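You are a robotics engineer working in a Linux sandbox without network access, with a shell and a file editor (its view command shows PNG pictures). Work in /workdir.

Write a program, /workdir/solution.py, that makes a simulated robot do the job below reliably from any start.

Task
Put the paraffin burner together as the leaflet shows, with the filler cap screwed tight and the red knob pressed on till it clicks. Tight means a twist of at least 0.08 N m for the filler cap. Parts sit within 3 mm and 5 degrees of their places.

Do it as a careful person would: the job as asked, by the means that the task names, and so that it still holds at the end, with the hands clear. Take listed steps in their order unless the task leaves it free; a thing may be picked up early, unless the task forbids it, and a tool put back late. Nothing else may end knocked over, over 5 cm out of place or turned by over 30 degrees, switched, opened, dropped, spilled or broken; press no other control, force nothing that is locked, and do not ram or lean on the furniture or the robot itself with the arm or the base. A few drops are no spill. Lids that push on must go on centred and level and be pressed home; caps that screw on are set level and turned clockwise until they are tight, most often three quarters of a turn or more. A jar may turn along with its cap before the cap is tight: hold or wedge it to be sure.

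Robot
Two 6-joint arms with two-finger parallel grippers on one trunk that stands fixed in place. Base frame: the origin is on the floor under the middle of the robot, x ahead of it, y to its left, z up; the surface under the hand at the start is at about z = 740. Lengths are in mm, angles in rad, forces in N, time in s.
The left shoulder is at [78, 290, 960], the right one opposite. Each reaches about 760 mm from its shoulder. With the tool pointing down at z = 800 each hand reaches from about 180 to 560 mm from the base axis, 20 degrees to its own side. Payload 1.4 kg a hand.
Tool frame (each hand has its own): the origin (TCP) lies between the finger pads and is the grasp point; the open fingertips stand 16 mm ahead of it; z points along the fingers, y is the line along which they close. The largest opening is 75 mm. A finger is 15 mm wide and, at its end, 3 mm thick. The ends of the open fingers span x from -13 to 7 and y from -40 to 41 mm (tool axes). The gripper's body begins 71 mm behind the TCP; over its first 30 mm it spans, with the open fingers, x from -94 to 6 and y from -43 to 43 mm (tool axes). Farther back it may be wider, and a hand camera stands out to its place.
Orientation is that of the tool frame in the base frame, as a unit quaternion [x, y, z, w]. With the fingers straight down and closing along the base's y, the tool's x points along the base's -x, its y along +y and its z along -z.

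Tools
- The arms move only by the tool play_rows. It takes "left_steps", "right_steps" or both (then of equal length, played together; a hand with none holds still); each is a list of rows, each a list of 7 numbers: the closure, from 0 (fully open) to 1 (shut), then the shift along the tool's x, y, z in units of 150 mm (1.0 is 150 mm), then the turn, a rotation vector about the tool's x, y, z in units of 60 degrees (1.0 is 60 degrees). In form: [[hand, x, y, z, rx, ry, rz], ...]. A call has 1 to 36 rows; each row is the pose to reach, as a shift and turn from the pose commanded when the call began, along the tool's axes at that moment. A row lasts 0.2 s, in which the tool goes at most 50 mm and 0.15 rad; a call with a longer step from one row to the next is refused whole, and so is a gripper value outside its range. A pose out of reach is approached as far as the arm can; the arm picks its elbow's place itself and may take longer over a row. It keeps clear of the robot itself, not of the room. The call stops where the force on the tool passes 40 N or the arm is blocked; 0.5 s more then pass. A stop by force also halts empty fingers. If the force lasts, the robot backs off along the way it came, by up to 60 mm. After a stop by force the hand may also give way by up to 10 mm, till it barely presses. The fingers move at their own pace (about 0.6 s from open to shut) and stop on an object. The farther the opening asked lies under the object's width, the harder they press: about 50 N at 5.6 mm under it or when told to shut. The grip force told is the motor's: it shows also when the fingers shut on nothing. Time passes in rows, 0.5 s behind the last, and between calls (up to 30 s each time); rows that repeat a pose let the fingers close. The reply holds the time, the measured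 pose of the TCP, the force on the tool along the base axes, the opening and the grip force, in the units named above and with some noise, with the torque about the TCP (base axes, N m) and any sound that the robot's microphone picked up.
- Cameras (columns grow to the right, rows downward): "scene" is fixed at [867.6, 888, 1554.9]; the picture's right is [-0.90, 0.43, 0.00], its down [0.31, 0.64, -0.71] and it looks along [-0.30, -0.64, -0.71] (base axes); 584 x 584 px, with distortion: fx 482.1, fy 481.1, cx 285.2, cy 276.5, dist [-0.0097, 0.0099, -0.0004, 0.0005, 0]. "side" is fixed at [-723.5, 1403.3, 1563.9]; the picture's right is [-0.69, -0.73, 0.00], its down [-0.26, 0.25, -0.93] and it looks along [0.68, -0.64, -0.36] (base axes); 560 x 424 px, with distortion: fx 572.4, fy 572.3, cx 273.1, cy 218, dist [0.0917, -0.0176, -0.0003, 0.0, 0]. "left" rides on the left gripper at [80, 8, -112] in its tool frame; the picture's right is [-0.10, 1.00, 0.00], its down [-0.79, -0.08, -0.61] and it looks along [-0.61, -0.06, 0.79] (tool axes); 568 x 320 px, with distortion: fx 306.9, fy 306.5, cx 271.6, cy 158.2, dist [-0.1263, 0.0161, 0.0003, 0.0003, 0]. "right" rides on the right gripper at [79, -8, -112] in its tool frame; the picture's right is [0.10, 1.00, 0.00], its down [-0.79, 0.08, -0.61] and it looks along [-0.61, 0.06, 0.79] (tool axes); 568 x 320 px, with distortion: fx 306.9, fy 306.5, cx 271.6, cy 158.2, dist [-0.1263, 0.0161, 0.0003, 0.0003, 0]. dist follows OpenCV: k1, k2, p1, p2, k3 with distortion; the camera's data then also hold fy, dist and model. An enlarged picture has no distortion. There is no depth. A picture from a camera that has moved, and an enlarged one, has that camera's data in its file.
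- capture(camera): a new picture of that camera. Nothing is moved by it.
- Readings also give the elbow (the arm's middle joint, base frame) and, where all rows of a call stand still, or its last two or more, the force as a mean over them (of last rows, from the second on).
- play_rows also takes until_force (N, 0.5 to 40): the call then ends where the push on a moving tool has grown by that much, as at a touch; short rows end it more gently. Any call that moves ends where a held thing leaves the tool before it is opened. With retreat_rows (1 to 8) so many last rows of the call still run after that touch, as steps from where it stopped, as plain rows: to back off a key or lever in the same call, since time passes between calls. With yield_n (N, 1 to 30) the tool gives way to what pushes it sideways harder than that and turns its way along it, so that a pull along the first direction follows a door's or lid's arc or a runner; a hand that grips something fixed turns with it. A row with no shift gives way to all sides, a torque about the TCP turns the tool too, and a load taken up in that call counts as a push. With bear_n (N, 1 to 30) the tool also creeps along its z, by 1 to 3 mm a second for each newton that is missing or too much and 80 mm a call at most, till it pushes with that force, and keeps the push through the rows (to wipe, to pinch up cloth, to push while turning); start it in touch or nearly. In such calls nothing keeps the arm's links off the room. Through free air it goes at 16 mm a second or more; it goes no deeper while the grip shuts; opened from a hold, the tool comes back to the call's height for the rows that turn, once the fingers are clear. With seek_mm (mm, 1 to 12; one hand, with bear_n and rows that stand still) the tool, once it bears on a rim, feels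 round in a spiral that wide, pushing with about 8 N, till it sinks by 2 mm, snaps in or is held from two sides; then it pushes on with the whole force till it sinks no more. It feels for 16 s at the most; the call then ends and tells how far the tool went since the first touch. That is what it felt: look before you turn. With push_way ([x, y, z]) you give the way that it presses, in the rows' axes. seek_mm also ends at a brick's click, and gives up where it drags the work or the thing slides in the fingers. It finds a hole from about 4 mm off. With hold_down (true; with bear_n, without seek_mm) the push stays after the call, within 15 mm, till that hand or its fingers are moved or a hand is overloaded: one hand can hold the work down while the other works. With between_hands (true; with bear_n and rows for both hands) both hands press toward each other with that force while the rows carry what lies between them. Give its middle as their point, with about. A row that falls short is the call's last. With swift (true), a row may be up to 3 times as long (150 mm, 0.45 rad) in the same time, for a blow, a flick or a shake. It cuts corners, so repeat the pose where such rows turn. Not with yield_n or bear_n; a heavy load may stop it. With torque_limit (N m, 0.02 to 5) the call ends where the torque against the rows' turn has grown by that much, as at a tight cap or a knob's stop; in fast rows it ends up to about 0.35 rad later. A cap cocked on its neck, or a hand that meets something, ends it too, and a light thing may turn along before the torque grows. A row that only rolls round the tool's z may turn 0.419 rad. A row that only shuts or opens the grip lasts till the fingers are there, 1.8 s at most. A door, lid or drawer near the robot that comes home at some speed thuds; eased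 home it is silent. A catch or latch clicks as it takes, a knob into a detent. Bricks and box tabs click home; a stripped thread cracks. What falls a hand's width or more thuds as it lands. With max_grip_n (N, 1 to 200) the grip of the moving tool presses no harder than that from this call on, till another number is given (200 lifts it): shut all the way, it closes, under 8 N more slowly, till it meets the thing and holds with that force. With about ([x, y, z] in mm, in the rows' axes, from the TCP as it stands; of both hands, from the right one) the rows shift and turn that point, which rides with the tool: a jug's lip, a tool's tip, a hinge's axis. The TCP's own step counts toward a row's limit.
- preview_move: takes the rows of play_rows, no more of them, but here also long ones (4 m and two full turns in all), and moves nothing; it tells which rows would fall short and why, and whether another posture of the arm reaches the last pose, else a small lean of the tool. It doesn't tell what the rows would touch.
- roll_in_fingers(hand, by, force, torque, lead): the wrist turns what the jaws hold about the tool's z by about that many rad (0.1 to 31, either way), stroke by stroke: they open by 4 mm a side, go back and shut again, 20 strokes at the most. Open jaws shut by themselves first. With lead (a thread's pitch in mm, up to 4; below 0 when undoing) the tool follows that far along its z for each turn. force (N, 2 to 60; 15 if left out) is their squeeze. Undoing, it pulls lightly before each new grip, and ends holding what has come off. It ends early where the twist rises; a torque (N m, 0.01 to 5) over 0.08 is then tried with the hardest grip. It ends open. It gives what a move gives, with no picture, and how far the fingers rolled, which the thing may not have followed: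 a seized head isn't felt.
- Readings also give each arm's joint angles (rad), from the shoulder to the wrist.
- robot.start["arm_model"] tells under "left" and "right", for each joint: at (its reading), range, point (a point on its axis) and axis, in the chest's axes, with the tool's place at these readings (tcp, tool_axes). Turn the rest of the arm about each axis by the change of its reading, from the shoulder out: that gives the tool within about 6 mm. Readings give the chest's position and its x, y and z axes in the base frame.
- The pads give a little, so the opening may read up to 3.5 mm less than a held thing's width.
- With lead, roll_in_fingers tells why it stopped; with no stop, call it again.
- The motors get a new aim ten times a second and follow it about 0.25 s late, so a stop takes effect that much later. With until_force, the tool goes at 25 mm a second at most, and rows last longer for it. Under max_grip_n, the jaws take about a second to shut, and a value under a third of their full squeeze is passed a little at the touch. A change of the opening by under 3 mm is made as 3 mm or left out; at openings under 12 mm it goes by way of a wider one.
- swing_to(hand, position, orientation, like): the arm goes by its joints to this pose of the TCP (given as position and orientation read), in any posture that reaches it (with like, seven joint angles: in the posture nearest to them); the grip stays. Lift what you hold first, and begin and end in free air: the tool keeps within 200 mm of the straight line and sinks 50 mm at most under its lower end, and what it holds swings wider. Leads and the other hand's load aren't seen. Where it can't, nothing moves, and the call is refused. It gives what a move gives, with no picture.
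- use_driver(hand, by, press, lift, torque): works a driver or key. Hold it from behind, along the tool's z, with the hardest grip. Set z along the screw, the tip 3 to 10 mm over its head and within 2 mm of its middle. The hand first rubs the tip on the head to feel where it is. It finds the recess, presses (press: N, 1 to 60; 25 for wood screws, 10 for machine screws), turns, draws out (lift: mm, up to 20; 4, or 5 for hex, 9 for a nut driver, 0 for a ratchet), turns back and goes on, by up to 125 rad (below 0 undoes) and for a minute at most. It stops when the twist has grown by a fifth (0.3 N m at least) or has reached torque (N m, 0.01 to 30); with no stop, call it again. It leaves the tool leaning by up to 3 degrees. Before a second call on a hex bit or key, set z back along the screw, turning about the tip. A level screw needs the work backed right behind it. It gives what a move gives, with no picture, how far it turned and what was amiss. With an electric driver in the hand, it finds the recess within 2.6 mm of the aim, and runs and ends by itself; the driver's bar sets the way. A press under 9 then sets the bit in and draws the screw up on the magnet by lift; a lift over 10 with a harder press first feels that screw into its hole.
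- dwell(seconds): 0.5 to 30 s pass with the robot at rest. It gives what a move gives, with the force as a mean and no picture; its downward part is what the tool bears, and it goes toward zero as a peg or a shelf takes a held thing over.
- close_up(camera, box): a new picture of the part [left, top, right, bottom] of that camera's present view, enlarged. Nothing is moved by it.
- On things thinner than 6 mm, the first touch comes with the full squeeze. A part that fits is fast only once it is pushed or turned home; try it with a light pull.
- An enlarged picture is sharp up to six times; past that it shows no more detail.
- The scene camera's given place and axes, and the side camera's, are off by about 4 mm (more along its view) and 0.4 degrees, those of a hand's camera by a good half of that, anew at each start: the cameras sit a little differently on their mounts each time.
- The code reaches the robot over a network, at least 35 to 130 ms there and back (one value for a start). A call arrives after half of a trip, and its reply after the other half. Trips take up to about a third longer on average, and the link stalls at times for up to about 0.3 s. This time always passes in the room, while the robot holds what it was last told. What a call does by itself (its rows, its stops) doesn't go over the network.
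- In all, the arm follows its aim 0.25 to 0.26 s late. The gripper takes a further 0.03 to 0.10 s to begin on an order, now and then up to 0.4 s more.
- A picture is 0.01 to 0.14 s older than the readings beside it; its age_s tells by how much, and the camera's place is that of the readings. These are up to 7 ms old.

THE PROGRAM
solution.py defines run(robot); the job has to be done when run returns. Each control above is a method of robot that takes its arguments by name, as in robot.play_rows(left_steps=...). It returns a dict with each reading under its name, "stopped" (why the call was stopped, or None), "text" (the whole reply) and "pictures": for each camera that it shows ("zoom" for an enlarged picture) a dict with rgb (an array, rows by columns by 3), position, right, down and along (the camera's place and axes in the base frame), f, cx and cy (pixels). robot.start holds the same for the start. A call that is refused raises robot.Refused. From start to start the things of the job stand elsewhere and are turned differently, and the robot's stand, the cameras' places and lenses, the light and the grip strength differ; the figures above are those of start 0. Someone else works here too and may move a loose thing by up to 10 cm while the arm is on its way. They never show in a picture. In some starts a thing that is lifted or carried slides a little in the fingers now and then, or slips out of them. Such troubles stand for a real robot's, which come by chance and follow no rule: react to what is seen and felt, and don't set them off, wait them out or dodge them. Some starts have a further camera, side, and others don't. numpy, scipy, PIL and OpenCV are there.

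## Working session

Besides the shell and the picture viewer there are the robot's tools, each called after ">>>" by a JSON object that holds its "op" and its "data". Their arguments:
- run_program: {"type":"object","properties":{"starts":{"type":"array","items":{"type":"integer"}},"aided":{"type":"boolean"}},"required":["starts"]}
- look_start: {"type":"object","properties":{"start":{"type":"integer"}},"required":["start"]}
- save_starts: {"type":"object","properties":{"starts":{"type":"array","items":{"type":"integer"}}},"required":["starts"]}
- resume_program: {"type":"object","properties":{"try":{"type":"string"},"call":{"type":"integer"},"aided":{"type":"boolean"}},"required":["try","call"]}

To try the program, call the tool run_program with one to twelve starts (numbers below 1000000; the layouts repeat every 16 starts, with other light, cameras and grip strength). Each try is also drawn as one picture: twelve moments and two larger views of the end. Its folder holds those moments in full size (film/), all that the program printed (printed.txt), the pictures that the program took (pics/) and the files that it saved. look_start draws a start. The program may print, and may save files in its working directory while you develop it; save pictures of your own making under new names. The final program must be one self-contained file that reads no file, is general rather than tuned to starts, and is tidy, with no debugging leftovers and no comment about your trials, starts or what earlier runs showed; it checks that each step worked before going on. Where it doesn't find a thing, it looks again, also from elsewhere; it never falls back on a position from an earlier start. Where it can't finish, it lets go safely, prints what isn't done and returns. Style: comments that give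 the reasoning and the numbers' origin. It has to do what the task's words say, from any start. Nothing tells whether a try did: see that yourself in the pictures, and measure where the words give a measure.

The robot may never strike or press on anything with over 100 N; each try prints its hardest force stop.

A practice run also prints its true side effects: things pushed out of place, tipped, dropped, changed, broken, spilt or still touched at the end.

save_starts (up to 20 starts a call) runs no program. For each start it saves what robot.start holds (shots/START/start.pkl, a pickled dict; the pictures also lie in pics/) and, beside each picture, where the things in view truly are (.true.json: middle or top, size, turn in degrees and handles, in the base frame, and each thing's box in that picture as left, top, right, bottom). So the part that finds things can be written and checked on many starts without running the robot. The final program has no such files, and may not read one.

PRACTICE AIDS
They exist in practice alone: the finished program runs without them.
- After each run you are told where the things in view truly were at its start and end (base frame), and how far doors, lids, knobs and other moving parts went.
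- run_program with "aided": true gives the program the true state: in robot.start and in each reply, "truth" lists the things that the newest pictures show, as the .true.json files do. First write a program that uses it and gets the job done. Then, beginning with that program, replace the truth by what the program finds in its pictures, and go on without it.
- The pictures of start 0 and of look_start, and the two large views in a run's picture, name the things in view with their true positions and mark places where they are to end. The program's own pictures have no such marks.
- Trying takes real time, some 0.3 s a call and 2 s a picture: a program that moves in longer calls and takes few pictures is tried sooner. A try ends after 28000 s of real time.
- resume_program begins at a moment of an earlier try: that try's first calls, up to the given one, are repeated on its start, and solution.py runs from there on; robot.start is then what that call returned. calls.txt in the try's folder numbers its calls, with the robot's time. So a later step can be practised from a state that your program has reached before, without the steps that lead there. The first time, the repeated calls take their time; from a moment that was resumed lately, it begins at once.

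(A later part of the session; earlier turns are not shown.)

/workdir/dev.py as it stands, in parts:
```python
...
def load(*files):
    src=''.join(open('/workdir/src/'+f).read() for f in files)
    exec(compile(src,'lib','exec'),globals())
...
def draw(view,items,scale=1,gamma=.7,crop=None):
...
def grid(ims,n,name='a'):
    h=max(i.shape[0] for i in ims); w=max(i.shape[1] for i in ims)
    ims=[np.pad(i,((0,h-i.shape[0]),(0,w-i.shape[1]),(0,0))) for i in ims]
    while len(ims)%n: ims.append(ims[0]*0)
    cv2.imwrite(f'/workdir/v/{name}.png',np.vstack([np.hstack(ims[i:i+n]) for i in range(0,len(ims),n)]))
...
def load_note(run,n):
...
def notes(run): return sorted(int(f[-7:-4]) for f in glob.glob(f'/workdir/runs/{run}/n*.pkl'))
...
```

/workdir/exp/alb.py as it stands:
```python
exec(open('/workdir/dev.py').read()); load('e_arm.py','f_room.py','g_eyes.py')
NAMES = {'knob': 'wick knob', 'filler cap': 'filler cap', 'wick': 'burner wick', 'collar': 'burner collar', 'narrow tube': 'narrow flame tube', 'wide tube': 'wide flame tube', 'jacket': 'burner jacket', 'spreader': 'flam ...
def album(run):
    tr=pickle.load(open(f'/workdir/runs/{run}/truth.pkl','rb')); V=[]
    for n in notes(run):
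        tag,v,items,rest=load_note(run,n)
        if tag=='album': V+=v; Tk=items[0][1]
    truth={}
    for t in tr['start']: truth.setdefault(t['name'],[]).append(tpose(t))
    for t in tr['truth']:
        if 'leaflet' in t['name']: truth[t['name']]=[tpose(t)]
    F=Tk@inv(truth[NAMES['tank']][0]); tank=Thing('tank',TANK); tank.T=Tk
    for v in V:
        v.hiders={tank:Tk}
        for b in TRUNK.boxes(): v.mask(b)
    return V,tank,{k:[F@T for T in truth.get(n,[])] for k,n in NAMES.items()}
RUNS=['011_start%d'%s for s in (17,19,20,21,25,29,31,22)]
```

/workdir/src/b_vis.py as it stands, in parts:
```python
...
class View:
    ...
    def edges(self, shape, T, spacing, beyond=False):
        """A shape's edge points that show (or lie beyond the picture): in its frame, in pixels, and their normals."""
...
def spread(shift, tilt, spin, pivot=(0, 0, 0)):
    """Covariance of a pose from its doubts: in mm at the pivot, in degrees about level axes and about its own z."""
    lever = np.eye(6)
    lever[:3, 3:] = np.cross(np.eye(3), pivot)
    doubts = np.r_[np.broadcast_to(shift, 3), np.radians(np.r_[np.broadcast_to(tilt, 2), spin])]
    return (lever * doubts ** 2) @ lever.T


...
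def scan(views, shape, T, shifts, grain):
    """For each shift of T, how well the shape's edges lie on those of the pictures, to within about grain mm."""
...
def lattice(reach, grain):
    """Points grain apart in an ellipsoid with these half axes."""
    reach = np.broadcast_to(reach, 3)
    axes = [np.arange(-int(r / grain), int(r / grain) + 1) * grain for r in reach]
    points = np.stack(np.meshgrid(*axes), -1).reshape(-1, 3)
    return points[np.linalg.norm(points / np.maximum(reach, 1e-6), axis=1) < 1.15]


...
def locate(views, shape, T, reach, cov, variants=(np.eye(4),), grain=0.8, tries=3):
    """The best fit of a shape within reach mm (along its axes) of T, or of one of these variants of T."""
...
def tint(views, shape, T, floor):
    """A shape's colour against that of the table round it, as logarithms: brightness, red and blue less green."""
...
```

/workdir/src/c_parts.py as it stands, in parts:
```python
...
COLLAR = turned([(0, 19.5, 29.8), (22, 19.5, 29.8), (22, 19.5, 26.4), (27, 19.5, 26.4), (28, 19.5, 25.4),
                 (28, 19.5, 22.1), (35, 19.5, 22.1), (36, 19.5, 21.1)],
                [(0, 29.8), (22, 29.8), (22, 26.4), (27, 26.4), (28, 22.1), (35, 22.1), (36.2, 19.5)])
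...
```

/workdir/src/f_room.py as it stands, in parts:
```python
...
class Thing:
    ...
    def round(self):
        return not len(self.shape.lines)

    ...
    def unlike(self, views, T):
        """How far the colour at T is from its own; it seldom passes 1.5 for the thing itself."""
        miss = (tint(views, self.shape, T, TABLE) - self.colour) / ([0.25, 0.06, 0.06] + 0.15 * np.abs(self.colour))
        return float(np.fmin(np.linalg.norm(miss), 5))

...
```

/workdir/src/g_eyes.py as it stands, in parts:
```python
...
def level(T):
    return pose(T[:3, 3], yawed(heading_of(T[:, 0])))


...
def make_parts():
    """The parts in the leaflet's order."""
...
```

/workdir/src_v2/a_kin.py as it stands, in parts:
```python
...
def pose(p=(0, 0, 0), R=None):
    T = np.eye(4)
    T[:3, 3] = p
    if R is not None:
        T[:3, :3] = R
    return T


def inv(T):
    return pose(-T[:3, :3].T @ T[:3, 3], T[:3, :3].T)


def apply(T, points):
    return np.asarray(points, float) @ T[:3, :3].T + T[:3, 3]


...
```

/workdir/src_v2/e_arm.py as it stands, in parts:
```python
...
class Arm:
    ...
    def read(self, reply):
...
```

>>> {"op": "run_program", "data": {"starts": [32,33,35,37,41,43], "aided": true}}

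```text
start 32: the program ran to its end; ended at 249 s after 75 calls; force stops 0; side effects: none; picture: runs/014_start32/film.png
truly, at the start (base frame, mm): paraffin burner tank middle [503.0, 240.0, 791.0], turned -175.0 degrees; burner wick middle [573.0, 100.0, 762.0], turned 11.0 degrees; burner collar middle [400.0, -119.0, 758.0], turned 132.0 degrees; narrow flame tube middle [581.0, -155.0, 773.0], turned 54.0 degrees; wide flame tube middle [327.0, 272.0, 780.0], turned 156.0 degrees; burner jacket middle [669.0, -188.0, 780.0], turned 52.0 degrees; flame spreader middle [482.0, -100.0, 754.0], turned 180.0 degrees; burner leg middle [346.0, -232.0, 819.0], turned -83.0 degrees; burner leg middle [352.0, -282.0, 819.0], turned -83.0 degrees; burner leg middle [358.0, -331.0, 819.0], turned -83.0 degrees; pot stand middle [608.0, 523.0, 753.0], turned 64.0 degrees; filler cap middle [439.0, 0.0, 749.0], turned -118.0 degrees; wick knob middle [341.0, 196.0, 749.0], turned -36.0 degrees; leg holder middle [352.0, -282.0, 756.0], turned -83.0 degrees
truly, at the end (base frame, mm): paraffin burner tank middle [503.0, 240.0, 791.0], turned -175.0 degrees; burner wick middle [573.0, 100.0, 762.0], turned 11.0 degrees; burner collar middle [400.0, -119.0, 758.0], turned 132.0 degrees; narrow flame tube middle [581.0, -155.0, 773.0], turned 54.0 degrees; wide flame tube middle [327.0, 272.0, 780.0], turned 156.0 degrees; burner jacket middle [669.0, -188.0, 780.0], turned 52.0 degrees; flame spreader middle [482.0, -100.0, 754.0], turned 180.0 degrees; burner leg middle [346.0, -232.0, 819.0], turned -83.0 degrees; burner leg middle [352.0, -282.0, 819.0], turned -83.0 degrees; burner leg middle [358.0, -331.0, 819.0], turned -83.0 degrees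; pot stand middle [608.0, 523.0, 753.0], turned 64.0 degrees; filler cap middle [439.0, 0.0, 749.0], turned -118.0 degrees; wick knob middle [341.0, 196.0, 749.0], turned -36.0 degrees; leg holder middle [352.0, -282.0, 756.0], turned -83.0 degrees

start 33: the program ran to its end; ended at 271 s after 78 calls; force stops 0; side effects: none; picture: runs/014_start33/film.png
truly, at the start (base frame, mm): paraffin burner tank middle [436.0, 219.0, 791.0], turned -52.0 degrees; burner wick middle [482.0, -118.0, 762.0], turned 156.0 degrees; burner collar middle [329.0, -26.0, 758.0], turned 84.0 degrees; narrow flame tube middle [392.0, -211.0, 773.0], turned -111.0 degrees; wide flame tube middle [627.0, 216.0, 780.0], turned 158.0 degrees; burner jacket middle [629.0, -431.0, 780.0], turned -62.0 degrees; flame spreader middle [756.0, -305.0, 754.0], turned -106.0 degrees; burner leg middle [442.0, -326.0, 819.0], turned -61.0 degrees; burner leg middle [466.0, -370.0, 819.0], turned -61.0 degrees; burner leg middle [491.0, -414.0, 819.0], turned -61.0 degrees; pot stand middle [653.0, 494.0, 753.0], turned 143.0 degrees; filler cap middle [430.0, -1.0, 749.0], turned 88.0 degrees; wick knob middle [528.0, -56.0, 749.0], turned -115.0 degrees; leg holder middle [466.0, -370.0, 756.0], turned -61.0 degrees
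truly, at the end (base frame, mm): paraffin burner tank middle [436.0, 219.0, 791.0], turned -52.0 degrees; burner wick middle [482.0, -118.0, 762.0], turned 156.0 degrees; burner collar middle [329.0, -26.0, 758.0], turned 84.0 degrees; narrow flame tube middle [392.0, -211.0, 773.0], turned -111.0 degrees; wide flame tube middle [627.0, 216.0, 780.0], turned 158.0 degrees; burner jacket middle [629.0, -431.0, 780.0], turned -62.0 degrees; flame spreader middle [756.0, -305.0, 754.0], turned -106.0 degrees; burner leg middle [442.0, -326.0, 819.0], turned -61.0 degrees; burner leg middle [466.0, -370.0, 819.0], turned -61.0 degrees; burner leg middle [491.0, -414.0, 819.0], turned -61.0 degrees; pot stand middle [653.0, 494.0, 753.0], turned 143.0 degrees; filler cap middle [430.0, -1.0, 749.0], turned 88.0 degrees; wick knob middle [528.0, -56.0, 749.0], turned -115.0 degrees; leg holder middle [466.0, -370.0, 756.0], turned -61.0 degrees; burner leaflet middle [824.0, 22.0, 873.0], turned -99.0 degrees

start 35: the program ran to its end; ended at 543 s after 149 calls; force stops 0; side effects: none; picture: runs/014_start35/film.png
truly, at the start (base frame, mm): paraffin burner tank middle [303.0, 526.0, 791.0], turned 34.0 degrees; burner wick middle [594.0, 398.0, 762.0], turned 129.0 degrees; burner collar middle [196.0, 275.0, 758.0], turned -118.0 degrees; narrow flame tube middle [752.0, 389.0, 773.0], turned 50.0 degrees; wide flame tube middle [7.0, 533.0, 780.0], turned -4.0 degrees; burner jacket middle [477.0, 395.0, 780.0], turned 11.0 degrees; flame spreader middle [395.0, 37.0, 754.0], turned -87.0 degrees; burner leg middle [549.0, 200.0, 819.0], turned -51.0 degrees; burner leg middle [581.0, 162.0, 819.0], turned -51.0 degrees; burner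 leg middle [613.0, 123.0, 819.0], turned -51.0 degrees; pot stand middle [102.0, 791.0, 753.0], turned 10.0 degrees; filler cap middle [87.0, 459.0, 749.0], turned -98.0 degrees; wick knob middle [243.0, 380.0, 749.0], turned 20.0 degrees; leg holder middle [581.0, 162.0, 756.0], turned -51.0 degrees; burner leaflet middle [540.0, 669.0, 873.0], turned -41.0 degrees
truly, at the end (base frame, mm): paraffin burner tank middle [303.0, 526.0, 791.0], turned 34.0 degrees; burner wick middle [594.0, 398.0, 762.0], turned 129.0 degrees; burner collar middle [196.0, 275.0, 758.0], turned -118.0 degrees; narrow flame tube middle [752.0, 389.0, 773.0], turned 50.0 degrees; wide flame tube middle [7.0, 533.0, 780.0], turned -4.0 degrees; burner jacket middle [477.0, 395.0, 780.0], turned 11.0 degrees; flame spreader middle [395.0, 37.0, 754.0], turned -87.0 degrees; burner leg middle [549.0, 200.0, 819.0], turned -51.0 degrees; burner leg middle [581.0, 162.0, 819.0], turned -51.0 degrees; burner leg middle [613.0, 123.0, 819.0], turned -51.0 degrees; pot stand middle [102.0, 791.0, 753.0], turned 10.0 degrees; filler cap middle [87.0, 459.0, 749.0], turned -98.0 degrees; wick knob middle [243.0, 380.0, 749.0], turned 20.0 degrees

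start 37: the program ran to its end; ended at 350 s after 97 calls; force stops 0; side effects: none; picture: runs/014_start37/film.png
truly, at the start (base frame, mm): paraffin burner tank middle [574.0, 258.0, 791.0], turned 67.0 degrees; burner wick middle [628.0, 13.0, 762.0], turned 125.0 degrees; burner collar middle [692.0, -194.0, 758.0], turned -112.0 degrees; narrow flame tube middle [569.0, 106.0, 773.0], turned -179.0 degrees; wide flame tube middle [366.0, 188.0, 780.0], turned 155.0 degrees; burner jacket middle [775.0, -47.0, 780.0], turned -35.0 degrees; flame spreader middle [335.0, -56.0, 754.0], turned 119.0 degrees; burner leg middle [523.0, -213.0, 819.0], turned -102.0 degrees; burner leg middle [513.0, -262.0, 819.0], turned -102.0 degrees; burner leg middle [502.0, -310.0, 819.0], turned -102.0 degrees; pot stand middle [494.0, 598.0, 753.0], turned 154.0 degrees; filler cap middle [399.0, 395.0, 749.0], turned -62.0 degrees; wick knob middle [450.0, 41.0, 749.0], turned 72.0 degrees; leg holder middle [513.0, -262.0, 756.0], turned -102.0 degrees
truly, at the end (base frame, mm): paraffin burner tank middle [574.0, 258.0, 791.0], turned 67.0 degrees; burner wick middle [628.0, 13.0, 762.0], turned 125.0 degrees; burner collar middle [692.0, -194.0, 758.0], turned -112.0 degrees; narrow flame tube middle [569.0, 106.0, 773.0], turned -179.0 degrees; wide flame tube middle [366.0, 188.0, 780.0], turned 155.0 degrees; burner jacket middle [775.0, -47.0, 780.0], turned -35.0 degrees; flame spreader middle [335.0, -56.0, 754.0], turned 119.0 degrees; burner leg middle [523.0, -213.0, 819.0], turned -102.0 degrees; burner leg middle [513.0, -262.0, 819.0], turned -102.0 degrees; burner leg middle [502.0, -310.0, 819.0], turned -102.0 degrees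; pot stand middle [494.0, 598.0, 753.0], turned 154.0 degrees; filler cap middle [399.0, 395.0, 749.0], turned -62.0 degrees; wick knob middle [450.0, 41.0, 749.0], turned 72.0 degrees; leg holder middle [513.0, -262.0, 756.0], turned -102.0 degrees

start 41: the program ran to its end; ended at 521 s after 150 calls; force stops 0; side effects: none; picture: runs/014_start41/film.png
truly, at the start (base frame, mm): paraffin burner tank middle [568.0, 281.0, 791.0], turned -95.0 degrees; burner wick middle [331.0, 119.0, 762.0], turned -77.0 degrees; burner collar middle [763.0, -175.0, 758.0], turned -142.0 degrees; narrow flame tube middle [459.0, 139.0, 773.0], turned -6.0 degrees; wide flame tube middle [517.0, 474.0, 780.0], turned -17.0 degrees; burner jacket middle [688.0, -79.0, 780.0], turned 3.0 degrees; flame spreader middle [534.0, 128.0, 754.0], turned -112.0 degrees; burner leg middle [455.0, -96.0, 819.0], turned -72.0 degrees; burner leg middle [470.0, -144.0, 819.0], turned -72.0 degrees; burner leg middle [485.0, -192.0, 819.0], turned -72.0 degrees; pot stand middle [404.0, 695.0, 753.0], turned -50.0 degrees; filler cap middle [420.0, 335.0, 749.0], turned 37.0 degrees; wick knob middle [412.0, 209.0, 749.0], turned 137.0 degrees; leg holder middle [470.0, -144.0, 756.0], turned -72.0 degrees
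truly, at the end (base frame, mm): paraffin burner tank middle [568.0, 281.0, 791.0], turned -95.0 degrees; burner wick middle [331.0, 119.0, 762.0], turned -77.0 degrees; burner collar middle [763.0, -175.0, 758.0], turned -142.0 degrees; narrow flame tube middle [459.0, 139.0, 773.0], turned -6.0 degrees; wide flame tube middle [517.0, 474.0, 780.0], turned -17.0 degrees; burner jacket middle [688.0, -79.0, 780.0], turned 3.0 degrees; flame spreader middle [534.0, 128.0, 754.0], turned -112.0 degrees; burner leg middle [455.0, -96.0, 819.0], turned -72.0 degrees; burner leg middle [470.0, -144.0, 819.0], turned -72.0 degrees; burner leg middle [485.0, -192.0, 819.0], turned -72.0 degrees; pot stand middle [404.0, 695.0, 753.0], turned -50.0 degrees; filler cap middle [420.0, 335.0, 749.0], turned 37.0 degrees; wick knob middle [412.0, 209.0, 749.0], turned 137.0 degrees; leg holder middle [470.0, -144.0, 756.0], turned -72.0 degrees

start 43: the program ran to its end; ended at 302 s after 83 calls; force stops 0; side effects: none; picture: runs/014_start43/film.png
truly, at the start (base frame, mm): paraffin burner tank middle [525.0, 197.0, 791.0], turned 113.0 degrees; burner wick middle [603.0, -13.0, 762.0], turned -132.0 degrees; burner collar middle [248.0, 289.0, 758.0], turned -56.0 degrees; narrow flame tube middle [527.0, -229.0, 773.0], turned -132.0 degrees; wide flame tube middle [644.0, 530.0, 780.0], turned -61.0 degrees; burner jacket middle [554.0, -157.0, 780.0], turned -85.0 degrees; flame spreader middle [363.0, -83.0, 754.0], turned 19.0 degrees; burner leg middle [457.0, -49.0, 819.0], turned -91.0 degrees; burner leg middle [456.0, -99.0, 819.0], turned -91.0 degrees; burner leg middle [455.0, -149.0, 819.0], turned -91.0 degrees; pot stand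 middle [367.0, 573.0, 753.0], turned 162.0 degrees; filler cap middle [533.0, 356.0, 749.0], turned -96.0 degrees; wick knob middle [354.0, 260.0, 749.0], turned 100.0 degrees
truly, at the end (base frame, mm): paraffin burner tank middle [525.0, 197.0, 791.0], turned 113.0 degrees; burner wick middle [603.0, -13.0, 762.0], turned -132.0 degrees; burner collar middle [248.0, 289.0, 758.0], turned -56.0 degrees; narrow flame tube middle [527.0, -229.0, 773.0], turned -132.0 degrees; wide flame tube middle [644.0, 530.0, 780.0], turned -61.0 degrees; burner jacket middle [554.0, -157.0, 780.0], turned -85.0 degrees; flame spreader middle [363.0, -83.0, 754.0], turned 19.0 degrees; burner leg middle [457.0, -49.0, 819.0], turned -91.0 degrees; burner leg middle [456.0, -99.0, 819.0], turned -91.0 degrees; burner leg middle [455.0, -149.0, 819.0], turned -91.0 degrees; pot stand middle [367.0, 573.0, 753.0], turned 162.0 degrees; filler cap middle [533.0, 356.0, 749.0], turned -96.0 degrees; wick knob middle [354.0, 260.0, 749.0], turned 100.0 degrees; leg holder middle [456.0, -99.0, 756.0], turned -91.0 degrees
```

```bash
cd /workdir; for s in 32 33 35 37 41 43; do echo == $s; python3 - <<EOF
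import re
L=open('runs/014_start$s/log.txt').read().split('\n')
print(' | '.join(re.sub(r'^\[.*?\] ','',l).split('[')[0].replace(' see ',' ').strip() for l in L if ' see ' in l))
print([l[:14]+l[13:200] for l in L if 'leaflet [' in l or 'REPLY' in l][:5])
print(' '.join(re.sub(r'.*RESULT (\w+).*array\((\[.*\])\)\)',r'\1\2',l).replace(' ','').replace('.','') for l in L if 'RESULT' in l and 'leaf' not in l))
EOF
done
```

```text
== 32
#15 pot stand 0.5 1158 0.86 | #16 leg holder 0.26 731 2.29 | #17 jacket 0.48 307 0.46 | #18 wide tube 0.57 273 0.23 | #19 collar 0.65 421 0.58 | #20 narrow tube 0.75 175 0.76 | #21 wick 0.58 213 0.64 | #22 spreader 0.75 143 0.46 | #23 filler cap 0.43 137 0.65 | #24 knob 0.51 114 0.56
['[  117| 139] lleaflet [(np.float64(0.26), 0.48, array([775., 147.])), (np.float64(0.19), 0.32, array([965., -65.])), (np.float64(0.17), 0.27, array([750., 252.])), (np.float64(0.16), 0.16, array([1067.']
tank[-0,-0,0] leg[-131,1172,-0] knob[0,0,-0] filler[-1,-5,1] wick[1,-4,1] collar[-3,-1,1] narrow[-4,-4,1] wide[-2,0,1] jacket[-1,-3,1] spreader[-3,-1,-0] leg[-114,1073,-0] leg[-124,1122,-0] leg[-133,1171,-0] pot[2,5,2]
== 33
#13 pot stand 0.43 1164 0.58 | #14 leg holder 0.14 817 3.31 | #15 leg holder 0.73 807 0.23 | #16 jacket 0.18 306 2.24 | #17 jacket 0.46 305 0.26 | #18 wide tube 0.48 274 0.43 | #19 collar 0.68 421 0.77 | #20 narrow tube 0.69 176 1.04 | #21 wick 0.63 213 0.69 | #22 spreader 0.69 138 0.33 | #23 filler cap 0.62 136 0.27 | #24 knob 0.62 114 0.51
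['[  117| 122] lleaflet [(np.float64(0.33), 0.35, array([836.,  17.])), (np.float64(0.25), 0.24, array([275., 486.])), (np.float64(0.23), 0.19, array([276., 642.])), (np.float64(0.22), 0.24, array([859.,']
tank[0,0,0] leg[0,-7,-1] knob[-0,-4,-1] filler[-2,-2,-0] wick[-0,-3,-1] collar[-1,-3,-1] narrow[-1,-5,-0] wide[1,0,1] jacket[1,-5,0] spreader[1,-5,-1] leg[-0,-7,-1] leg[0,-7,-1] leg[-0,-6,-1] pot[1,1,-0]
== 35
#13 pot stand 0.53 1165 0.75 | #14 leg holder 0.65 807 0.67 | #15 jacket 0.59 306 0.11 | #16 wide tube 0.06 275 0.94 | #17 wide tube 0.07 274 1.28 | #18 wide tube 0.15 227 0.53 | #19 wide tube 0.15 109 1.18 | #20 collar 0.15 213 1.48 | #21 collar 0.75 265 1.38 | #22 narrow tube 0.47 176 0.21 | #23 wick 0.6 213 0.56 | #24 spreader 0.69 143 0.65 | #25 filler cap 0.12 121 0.38 | #26 filler cap 0.1 114 3.12 | #27 filler cap 0.15 123 0.43 | #28 filler cap 0.15 107 2.64 | #29 knob 0.72 113 0.44 | #30 wide tube 0.58 274 0.84 | #31 filler cap 0.14 121 0.78 | #32 filler cap 0.11 22 2.55 | #33 filler cap 0.13 113 3.01 | #34 filler cap 0.1 112 5.0 | #35 filler cap 0.13 123 1.32 | #36 filler cap 0.18 23 3.64 | #37 filler cap 0.12 125 1.53
['[  117| 127] lleaflet [(np.float64(0.32), 0.49, array([530., 672.])), (np.float64(0.29), 0.05, array([-74., 320.])), (np.float64(0.27), 0.42, array([ 21., 219.])), (np.float64(0.19), 0.1, array([373., ']
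tank[0,0,0] leg[3,-2,3] knob[0,-2,0] [543|557]RESULTfillercapNone wick[4,2,0] collar[-1,-2,1] narrow[8,2,1] wide[0,-1,1] jacket[4,2,-3] spreader[4,-3,2] leg[3,-1,3] leg[3,-2,3] leg[2,-2,3] pot[-3,1,1]
== 37
#13 pot stand 0.52 1169 0.72 | #14 leg holder 0.25 728 2.0 | #15 jacket 0.57 308 0.31 | #16 wide tube 0.66 274 0.58 | #17 collar 0.2 414 0.89 | #18 collar 0.05 419 4.45 | #19 narrow tube 0.69 176 0.72 | #20 wick 0.55 215 0.38 | #21 spreader 0.51 146 0.51 | #22 filler cap 0.56 136 0.76 | #23 knob 0.54 114 0.99 | #24 collar 0.44 416 0.79
['[  118| 128] lleaflet [(np.float64(0.35), 0.45, array([848., 233.])), (np.float64(0.24), 0.29, array([854., 102.])), (np.float64(0.19), 0.11, array([830., 370.])), (np.float64(0.17), 0.27, array([1081.']
tank[0,0,0] leg[-212,1199,-0] knob[-1,-2,1] filler[-1,3,0] wick[0,-4,1] collar[-0,-4,-1] narrow[0,-1,1] wide[-1,-1,1] jacket[3,-4,0] spreader[-4,-1,-2] leg[-228,1200,-0] leg[-223,1150,-0] leg[-218,1100,-0] pot[-0,5,0]
== 41
#19 pot stand 0.47 1158 0.67 | #20 leg holder 0.2 728 2.04 | #21 leg holder 0.71 796 0.21 | #22 jacket 0.67 307 0.4 | #23 wide tube 0.59 274 0.6 | #24 narrow tube 0.65 176 0.39 | #25 wick 0.61 213 0.31 | #26 spreader 0.16 127 0.26 | #27 spreader 0.02 137 2.07 | #28 spreader 0.05 138 2.12 | #29 spreader 0.04 134 2.06 | #30 filler cap 0.55 136 0.53 | #31 knob 0.54 113 0.53 | #32 spreader 0.25 135 5.0 | #33 spreader 0.23 129 0.41 | #34 spreader 0.03 139 2.08 | #35 spreader 0.03 139 2.05 | #36 spreader 0.23 135 5.0 | #37 spreader 0.04 134 2.08 | #38 spreader 0.22 131 0.39 | #39 spreader 0.03 139 2.01
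['[  147| 184] lleaflet [(np.float64(0.33), 0.49, array([828., 342.])), (np.float64(0.2), 0.34, array([1147.,   -7.])), (np.float64(0.19), 0.19, array([962., 102.])), (np.float64(0.18), 0.13, array([879.']
tank[0,0,0] leg[-2,-4,-5] knob[-3,1,-1] filler[-1,1,-0] wick[-6,2,-2] [521|559]RESULTcollarNone narrow[-3,-1,-1] wide[2,1,2] jacket[0,-7,-1] [521|559]RESULTspreaderNone leg[-2,-4,-5] leg[-2,-4,-5] leg[-1,-4,-5] pot[2,7,3]
== 43
#17 pot stand 0.55 1174 0.86 | #18 leg holder 0.67 796 0.49 | #19 jacket 0.64 306 1.65 | #20 wide tube 0.59 274 0.16 | #21 collar 0.63 432 0.23 | #22 narrow tube 0.64 175 0.61 | #23 wick 0.56 215 0.31 | #24 spreader 0.65 143 0.41 | #25 filler cap 0.55 136 0.68 | #26 knob 0.64 114 0.7
['[  150| 169] lleaflet [(np.float64(0.33), 0.46, array([790.,  79.])), (np.float64(0.22), 0.34, array([ 897., -163.])), (np.float64(0.19), 0.16, array([800., -92.])), (np.float64(0.17), 0.23, array([113']
tank[0,0,0] [302|401]RESULTlegholder(array([462,-102,738]),None) knob[-1,1,0] filler[-0,2,0] wick[-2,-0,-1] collar[-2,3,0] narrow[-1,-3,0] wide[2,-1,1] jacket[-1,-2,-1] spreader[-2,-1,-1] leg[-0,-1,-2] leg[-0,-1,-2] leg[-0,-1,-2] pot[0,3,-1]
```

```bash
cd /workdir && grep -E "guess (spre|coll)|see spre" runs/014_start41/log.txt | cut -c15-110; grep -E "guess fill" runs/014_start35/log.txt | cut -c15-90| head -20; grep -E "tank \[" runs/014_start41/log.txt | cut -c1-130; python3 - <<'EOF'
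import cv2,numpy as np
def sheet(L,n,s=.55):
    ims=[cv2.resize(cv2.imread(f'runs/{r}/n{k:03d}.jpg'),None,fx=s,fy=s,interpolation=cv2.INTER_AREA) for r,k in L]
    while len(ims)%n: ims.append(ims[0]*0)
    cv2.imwrite('v/a.png',np.vstack([np.hstack(ims[i:i+n]) for i in range(0,len(ims),n)]))
sheet([('014_start41',k) for k in (26,33,38,27)]+[('014_start37',k) for k in (14,17,24)]+[('014_start33',16)]+[('014_start35',k) for k in (25,31,32,21)],4)
EOF
```

```text
uess spreader 0.12 [545. 129.]
26 see spreader 0.16 127 0.26 [ 0.01 -2.36 -0.18] 30
uess spreader 0.1 [323. 915.]
27 see spreader 0.02 137 2.07 [-5.85 16.42  0.11] 30
uess spreader 0.09 [236. 915.]
28 see spreader 0.05 138 2.12 [-22.93  17.5    0.12] 30
uess spreader 0.09 [482. 915.]
29 see spreader 0.04 134 2.06 [12.24 19.66  0.18] 30
uess spreader 0.11 [ 803. -180.]
32 see spreader 0.25 135 5.0 [9.41 6.73 0.22] 30
uess spreader 0.11 [545. 126.]
33 see spreader 0.23 129 0.41 [-0.5  -2.05 -0.01] 30
uess spreader 0.1 [323. 915.]
34 see spreader 0.03 139 2.08 [-3.61 24.38  0.16] 30
uess spreader 0.09 [407. 915.]
35 see spreader 0.03 139 2.05 [19.36 23.17  0.19] 30
uess spreader 0.1 [ 800. -183.]
36 see spreader 0.23 135 5.0 [12.58  9.39  0.41] 30
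uess spreader 0.09 [590. 912.]
37 see spreader 0.04 134 2.08 [15.91 23.69  0.21] 30
uess spreader 0.09 [545. 126.]
38 see spreader 0.22 131 0.39 [-0.65 -1.31  0.16] 30
uess spreader 0.09 [323. 915.]
39 see spreader 0.03 139 2.01 [-3.48 25.02  0.14] 30
uess filler cap 0.15 [125. 846.]
uess filler cap 0.1 [ 14. 837.]
uess filler cap 0.08 [ 86. 699.]
uess filler cap 0.07 [137. 786.]
uess filler cap 0.14 [119. 840.]
uess filler cap 0.09 [-16. 588.]
uess filler cap 0.08 [ 26. 735.]
uess filler cap 0.07 [ 14. 837.]
uess filler cap 0.14 [119. 840.]
uess filler cap 0.07 [617. 147.]
uess filler cap 0.07 [ 14. 837.]
uess filler cap 0.05 [143. 861.]
[   29|  48] tank [593.96 308.56 740.66] -1.07 [0] 5.75
[   40|  56] tank [593.2  289.78 740.37] -1.12 [0, 0] 16.84
[   44|  60] tank [590.86 286.97 740.34] -1.12 [0, 0, 0] 20.48
[   54|  68] tank [590.88 287.83 740.38] -1.12 [0, 0, 0, 0] 22.13
[   70|  83] tank [590.83 287.69 740.34] -1.12 [0, 0, 0, 0, -1, 0] 53.11
[   90| 105] tank [584.68 282.88 740.47] -1.13 [0, 0, 0, 0, -1, 0, 0] 55.04
[   96| 112] tank [583.86 279.51 740.6 ] -1.14 [0, 0, 0, 0, -1, 0, 0, 0] 58.68
[  101| 117] tank [583.78 279.34 740.67] -1.14 [0, 0, 0, 0, -1, 0, 0, 0, 0] 59.41
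[  106| 123] tank [583.78 279.71 740.42] -1.14 [0, 0, 0, 0, -1, 0, 0, 0, 0, 0] 60.85
[  108| 126] tank [583.75 279.66 740.4 ] -1.14 [0, 0, 0, 0, -1, 0, 0, 0, 0, 0, 0] 61.1
```

View /workdir/v/a.png

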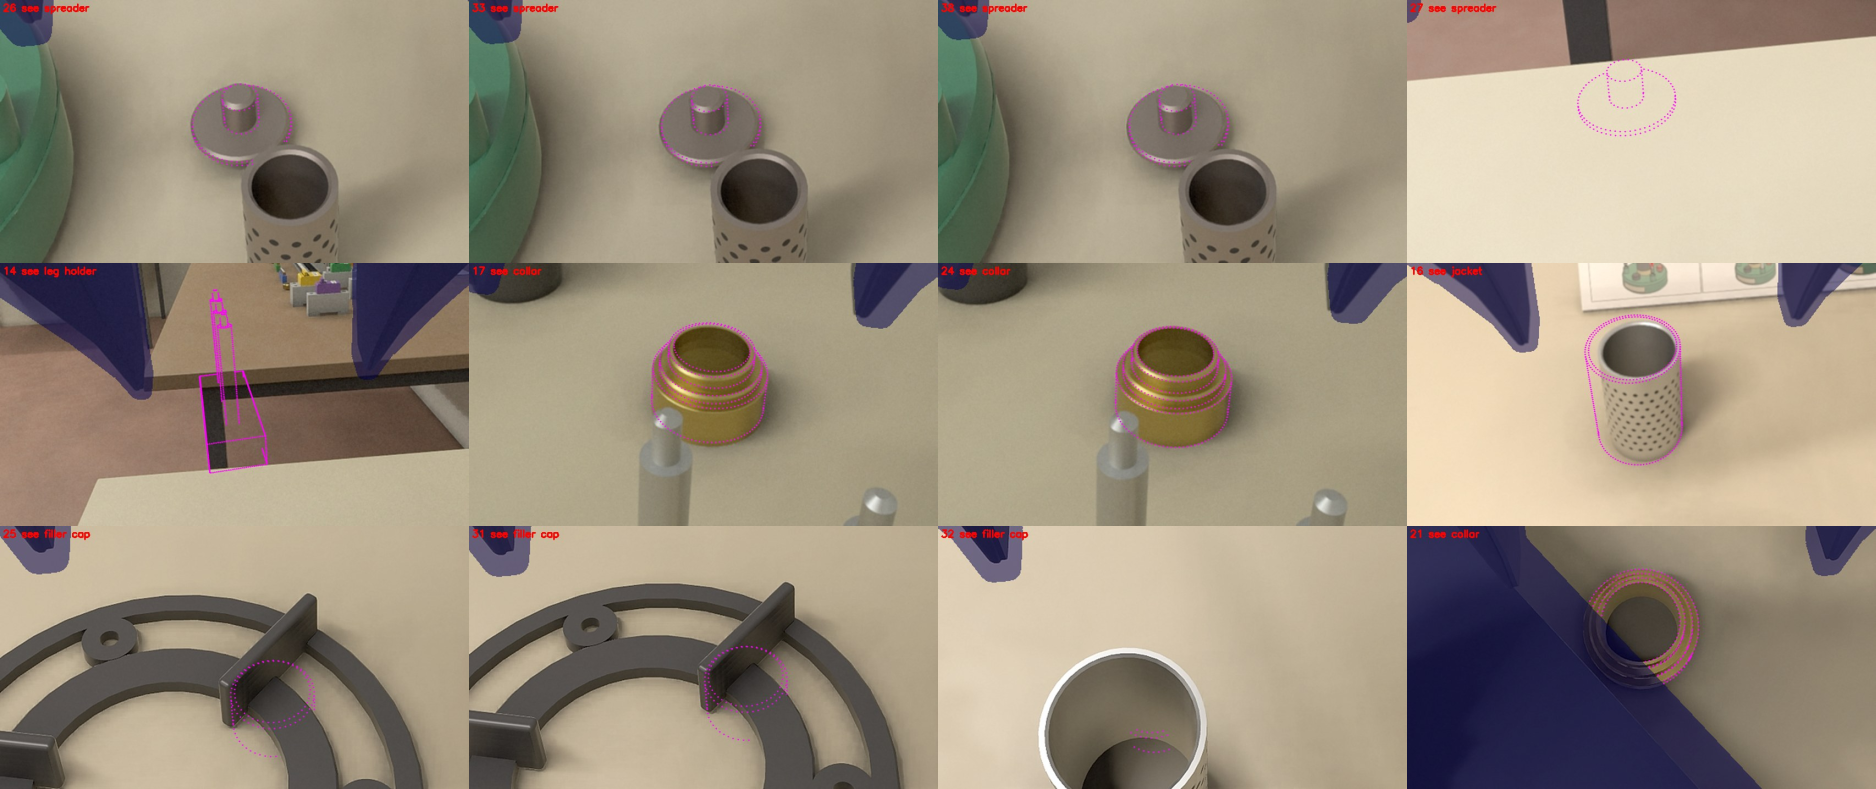

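```bash
cd /workdir && cat > /tmp/d6.py <<'EOF'
exec(open('/workdir/dev.py').read()); load('e_arm.py','f_room.py','g_eyes.py')
for run in sorted(glob.glob('runs/014*')):
    run=run[5:]; s=''; t0=time.time()
    for n in notes(run):
        tag,V,items,rest=load_note(run,n)
        if not tag.startswith('see'): continue
        shape,T=items[0]; v=V[0]; T0=pose(T[:3,3]-rest[3],level(T)[:3,:3]); rnd=not len(shape.lines)
        away=apply(inv(T0),v.T[:3,3])
        var=[pose(away*k) for k in (-.04,-.02,0,.02,.04)]
        f=locate([v],shape,T0,[30,30,0],spread([30,30,6],.3,.01 if rnd else 20),var,1.5,4)
        s+=' %s %.2f>%.2f'%(tag[4:8],rest[0],f.support)+('(%.0f)'%(f.T[2,3]-740) if f.support>.3 else '')
    print(run,s,'%.0fs'%(time.time()-t0))
EOF
python3 /tmp/d6.py
```

```text
014_start32  pot  0.50>0.50(2) leg  0.26>0.26 jack 0.48>0.51(2) wide 0.57>0.58(1) coll 0.65>0.65(1) narr 0.75>0.76(2) wick 0.58>0.58(1) spre 0.75>0.75(-0) fill 0.43>0.44(2) knob 0.51>0.52(-1) 1s
014_start33  pot  0.43>0.43(-0) leg  0.14>0.14 leg  0.73>0.73(-1) jack 0.18>0.19 jack 0.46>0.59(1) wide 0.48>0.51(2) coll 0.68>0.68(-1) narr 0.69>0.69(-0) wick 0.63>0.63(-1) spre 0.69>0.70(-1) fill 0.62>0.62(-0) knob 0.62>0.65(-1) 2s
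014_start35  pot  0.53>0.53(2) leg  0.65>0.66(4) jack 0.59>0.62(3) wide 0.06>0.07 wide 0.07>0.10 wide 0.15>0.13 wide 0.15>0.08 coll 0.15>0.19 coll 0.75>0.75(2) narr 0.47>0.68(6) wick 0.60>0.60(2) spre 0.69>0.72(4) fill 0.12>0.18 fill 0.10>0.12 fill 0.15>0.10 fill 0.15>0.16 knob 0.72>0.73(2) wide 0.58>0.58(2) fill 0.14>0.15 fill 0.11>0.09 fill 0.13>0.13 fill 0.10>0.09 fill 0.13>0.11 fill 0.18>0.40(0) fill 0.12>0.11 3s
014_start37  pot  0.52>0.52(1) leg  0.25>0.24 jack 0.57>0.57(1) wide 0.66>0.66(2) coll 0.20>0.45(0) coll 0.05>0.06 narr 0.69>0.70(2) wick 0.55>0.57(3) spre 0.51>0.61(-4) fill 0.56>0.56(1) knob 0.54>0.55(3) coll 0.44>0.44(-0) 2s
014_start41  pot  0.47>0.47(4) leg  0.20>0.22 leg  0.71>0.71(-5) jack 0.67>0.67(-1) wide 0.59>0.61(3) narr 0.65>0.65(-0) wick 0.61>0.61(-2) spre 0.16>0.64(-1) spre 0.02>0.06 spre 0.05>0.05 spre 0.04>0.04 fill 0.55>0.56(0) knob 0.54>0.59(-2) spre 0.25>0.24 spre 0.23>0.67(-2) spre 0.03>0.03 spre 0.03>0.04 spre 0.23>0.27 spre 0.04>0.04 spre 0.22>0.65(-2) spre 0.03>0.04 3s
014_start43  pot  0.55>0.55(-2) leg  0.67>0.68(-3) jack 0.64>0.64(-1) wide 0.59>0.60(0) coll 0.63>0.63(0) narr 0.64>0.64(-0) wick 0.56>0.56(-1) spre 0.65>0.67(-2) fill 0.55>0.55(0) knob 0.64>0.64(0) 1s
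```

```bash
cd /workdir && cat > /tmp/d7.py <<'EOF'
exec(open('/workdir/exp/alb.py').read())
V,tank,truth=album('011_start25'); T=truth['collar'][0]; P=make_parts()[3]
vs=[v for v in V if len(v.edges(COLLAR,T,2.)[0])>100]
print(T[:3,3],len(vs),P.unlike(V,T),[round(float(scan([v],COLLAR,T,lattice([9,9,0],3.),3.).max()),2) for v in vs],scan(V,COLLAR,T,lattice([9,9,0],3.),3.).max())
print([tint([v],COLLAR,T,740) for v in vs])
grid([draw(v,[(COLLAR,T)],4,crop=200)[::-1,::-1] for v in vs],8)
EOF
python3 /tmp/d7.py
```

```text
[ 773.8  -175.42  739.38] 9 1.3482644347562303 [0.13, 0.06, 0.03, 0.12, 0.09, 0.15, 0.17, 0.17, 0.21] 0.14771263586928338
[array([-0.72, -0.02,  0.18]), array([-0.06,  0.  , -0.08]), array([-0.48, -0.08,  0.21]), array([-0.97, -0.03,  0.16]), array([-0.46,  0.03, -0.12]), array([-0.72,  0.11, -0.52]), array([-0.55,  0.09, -0.43]), array([-0.62,  0.11, -0.53]), array([-0.73,  0.12, -0.6 ])]
```

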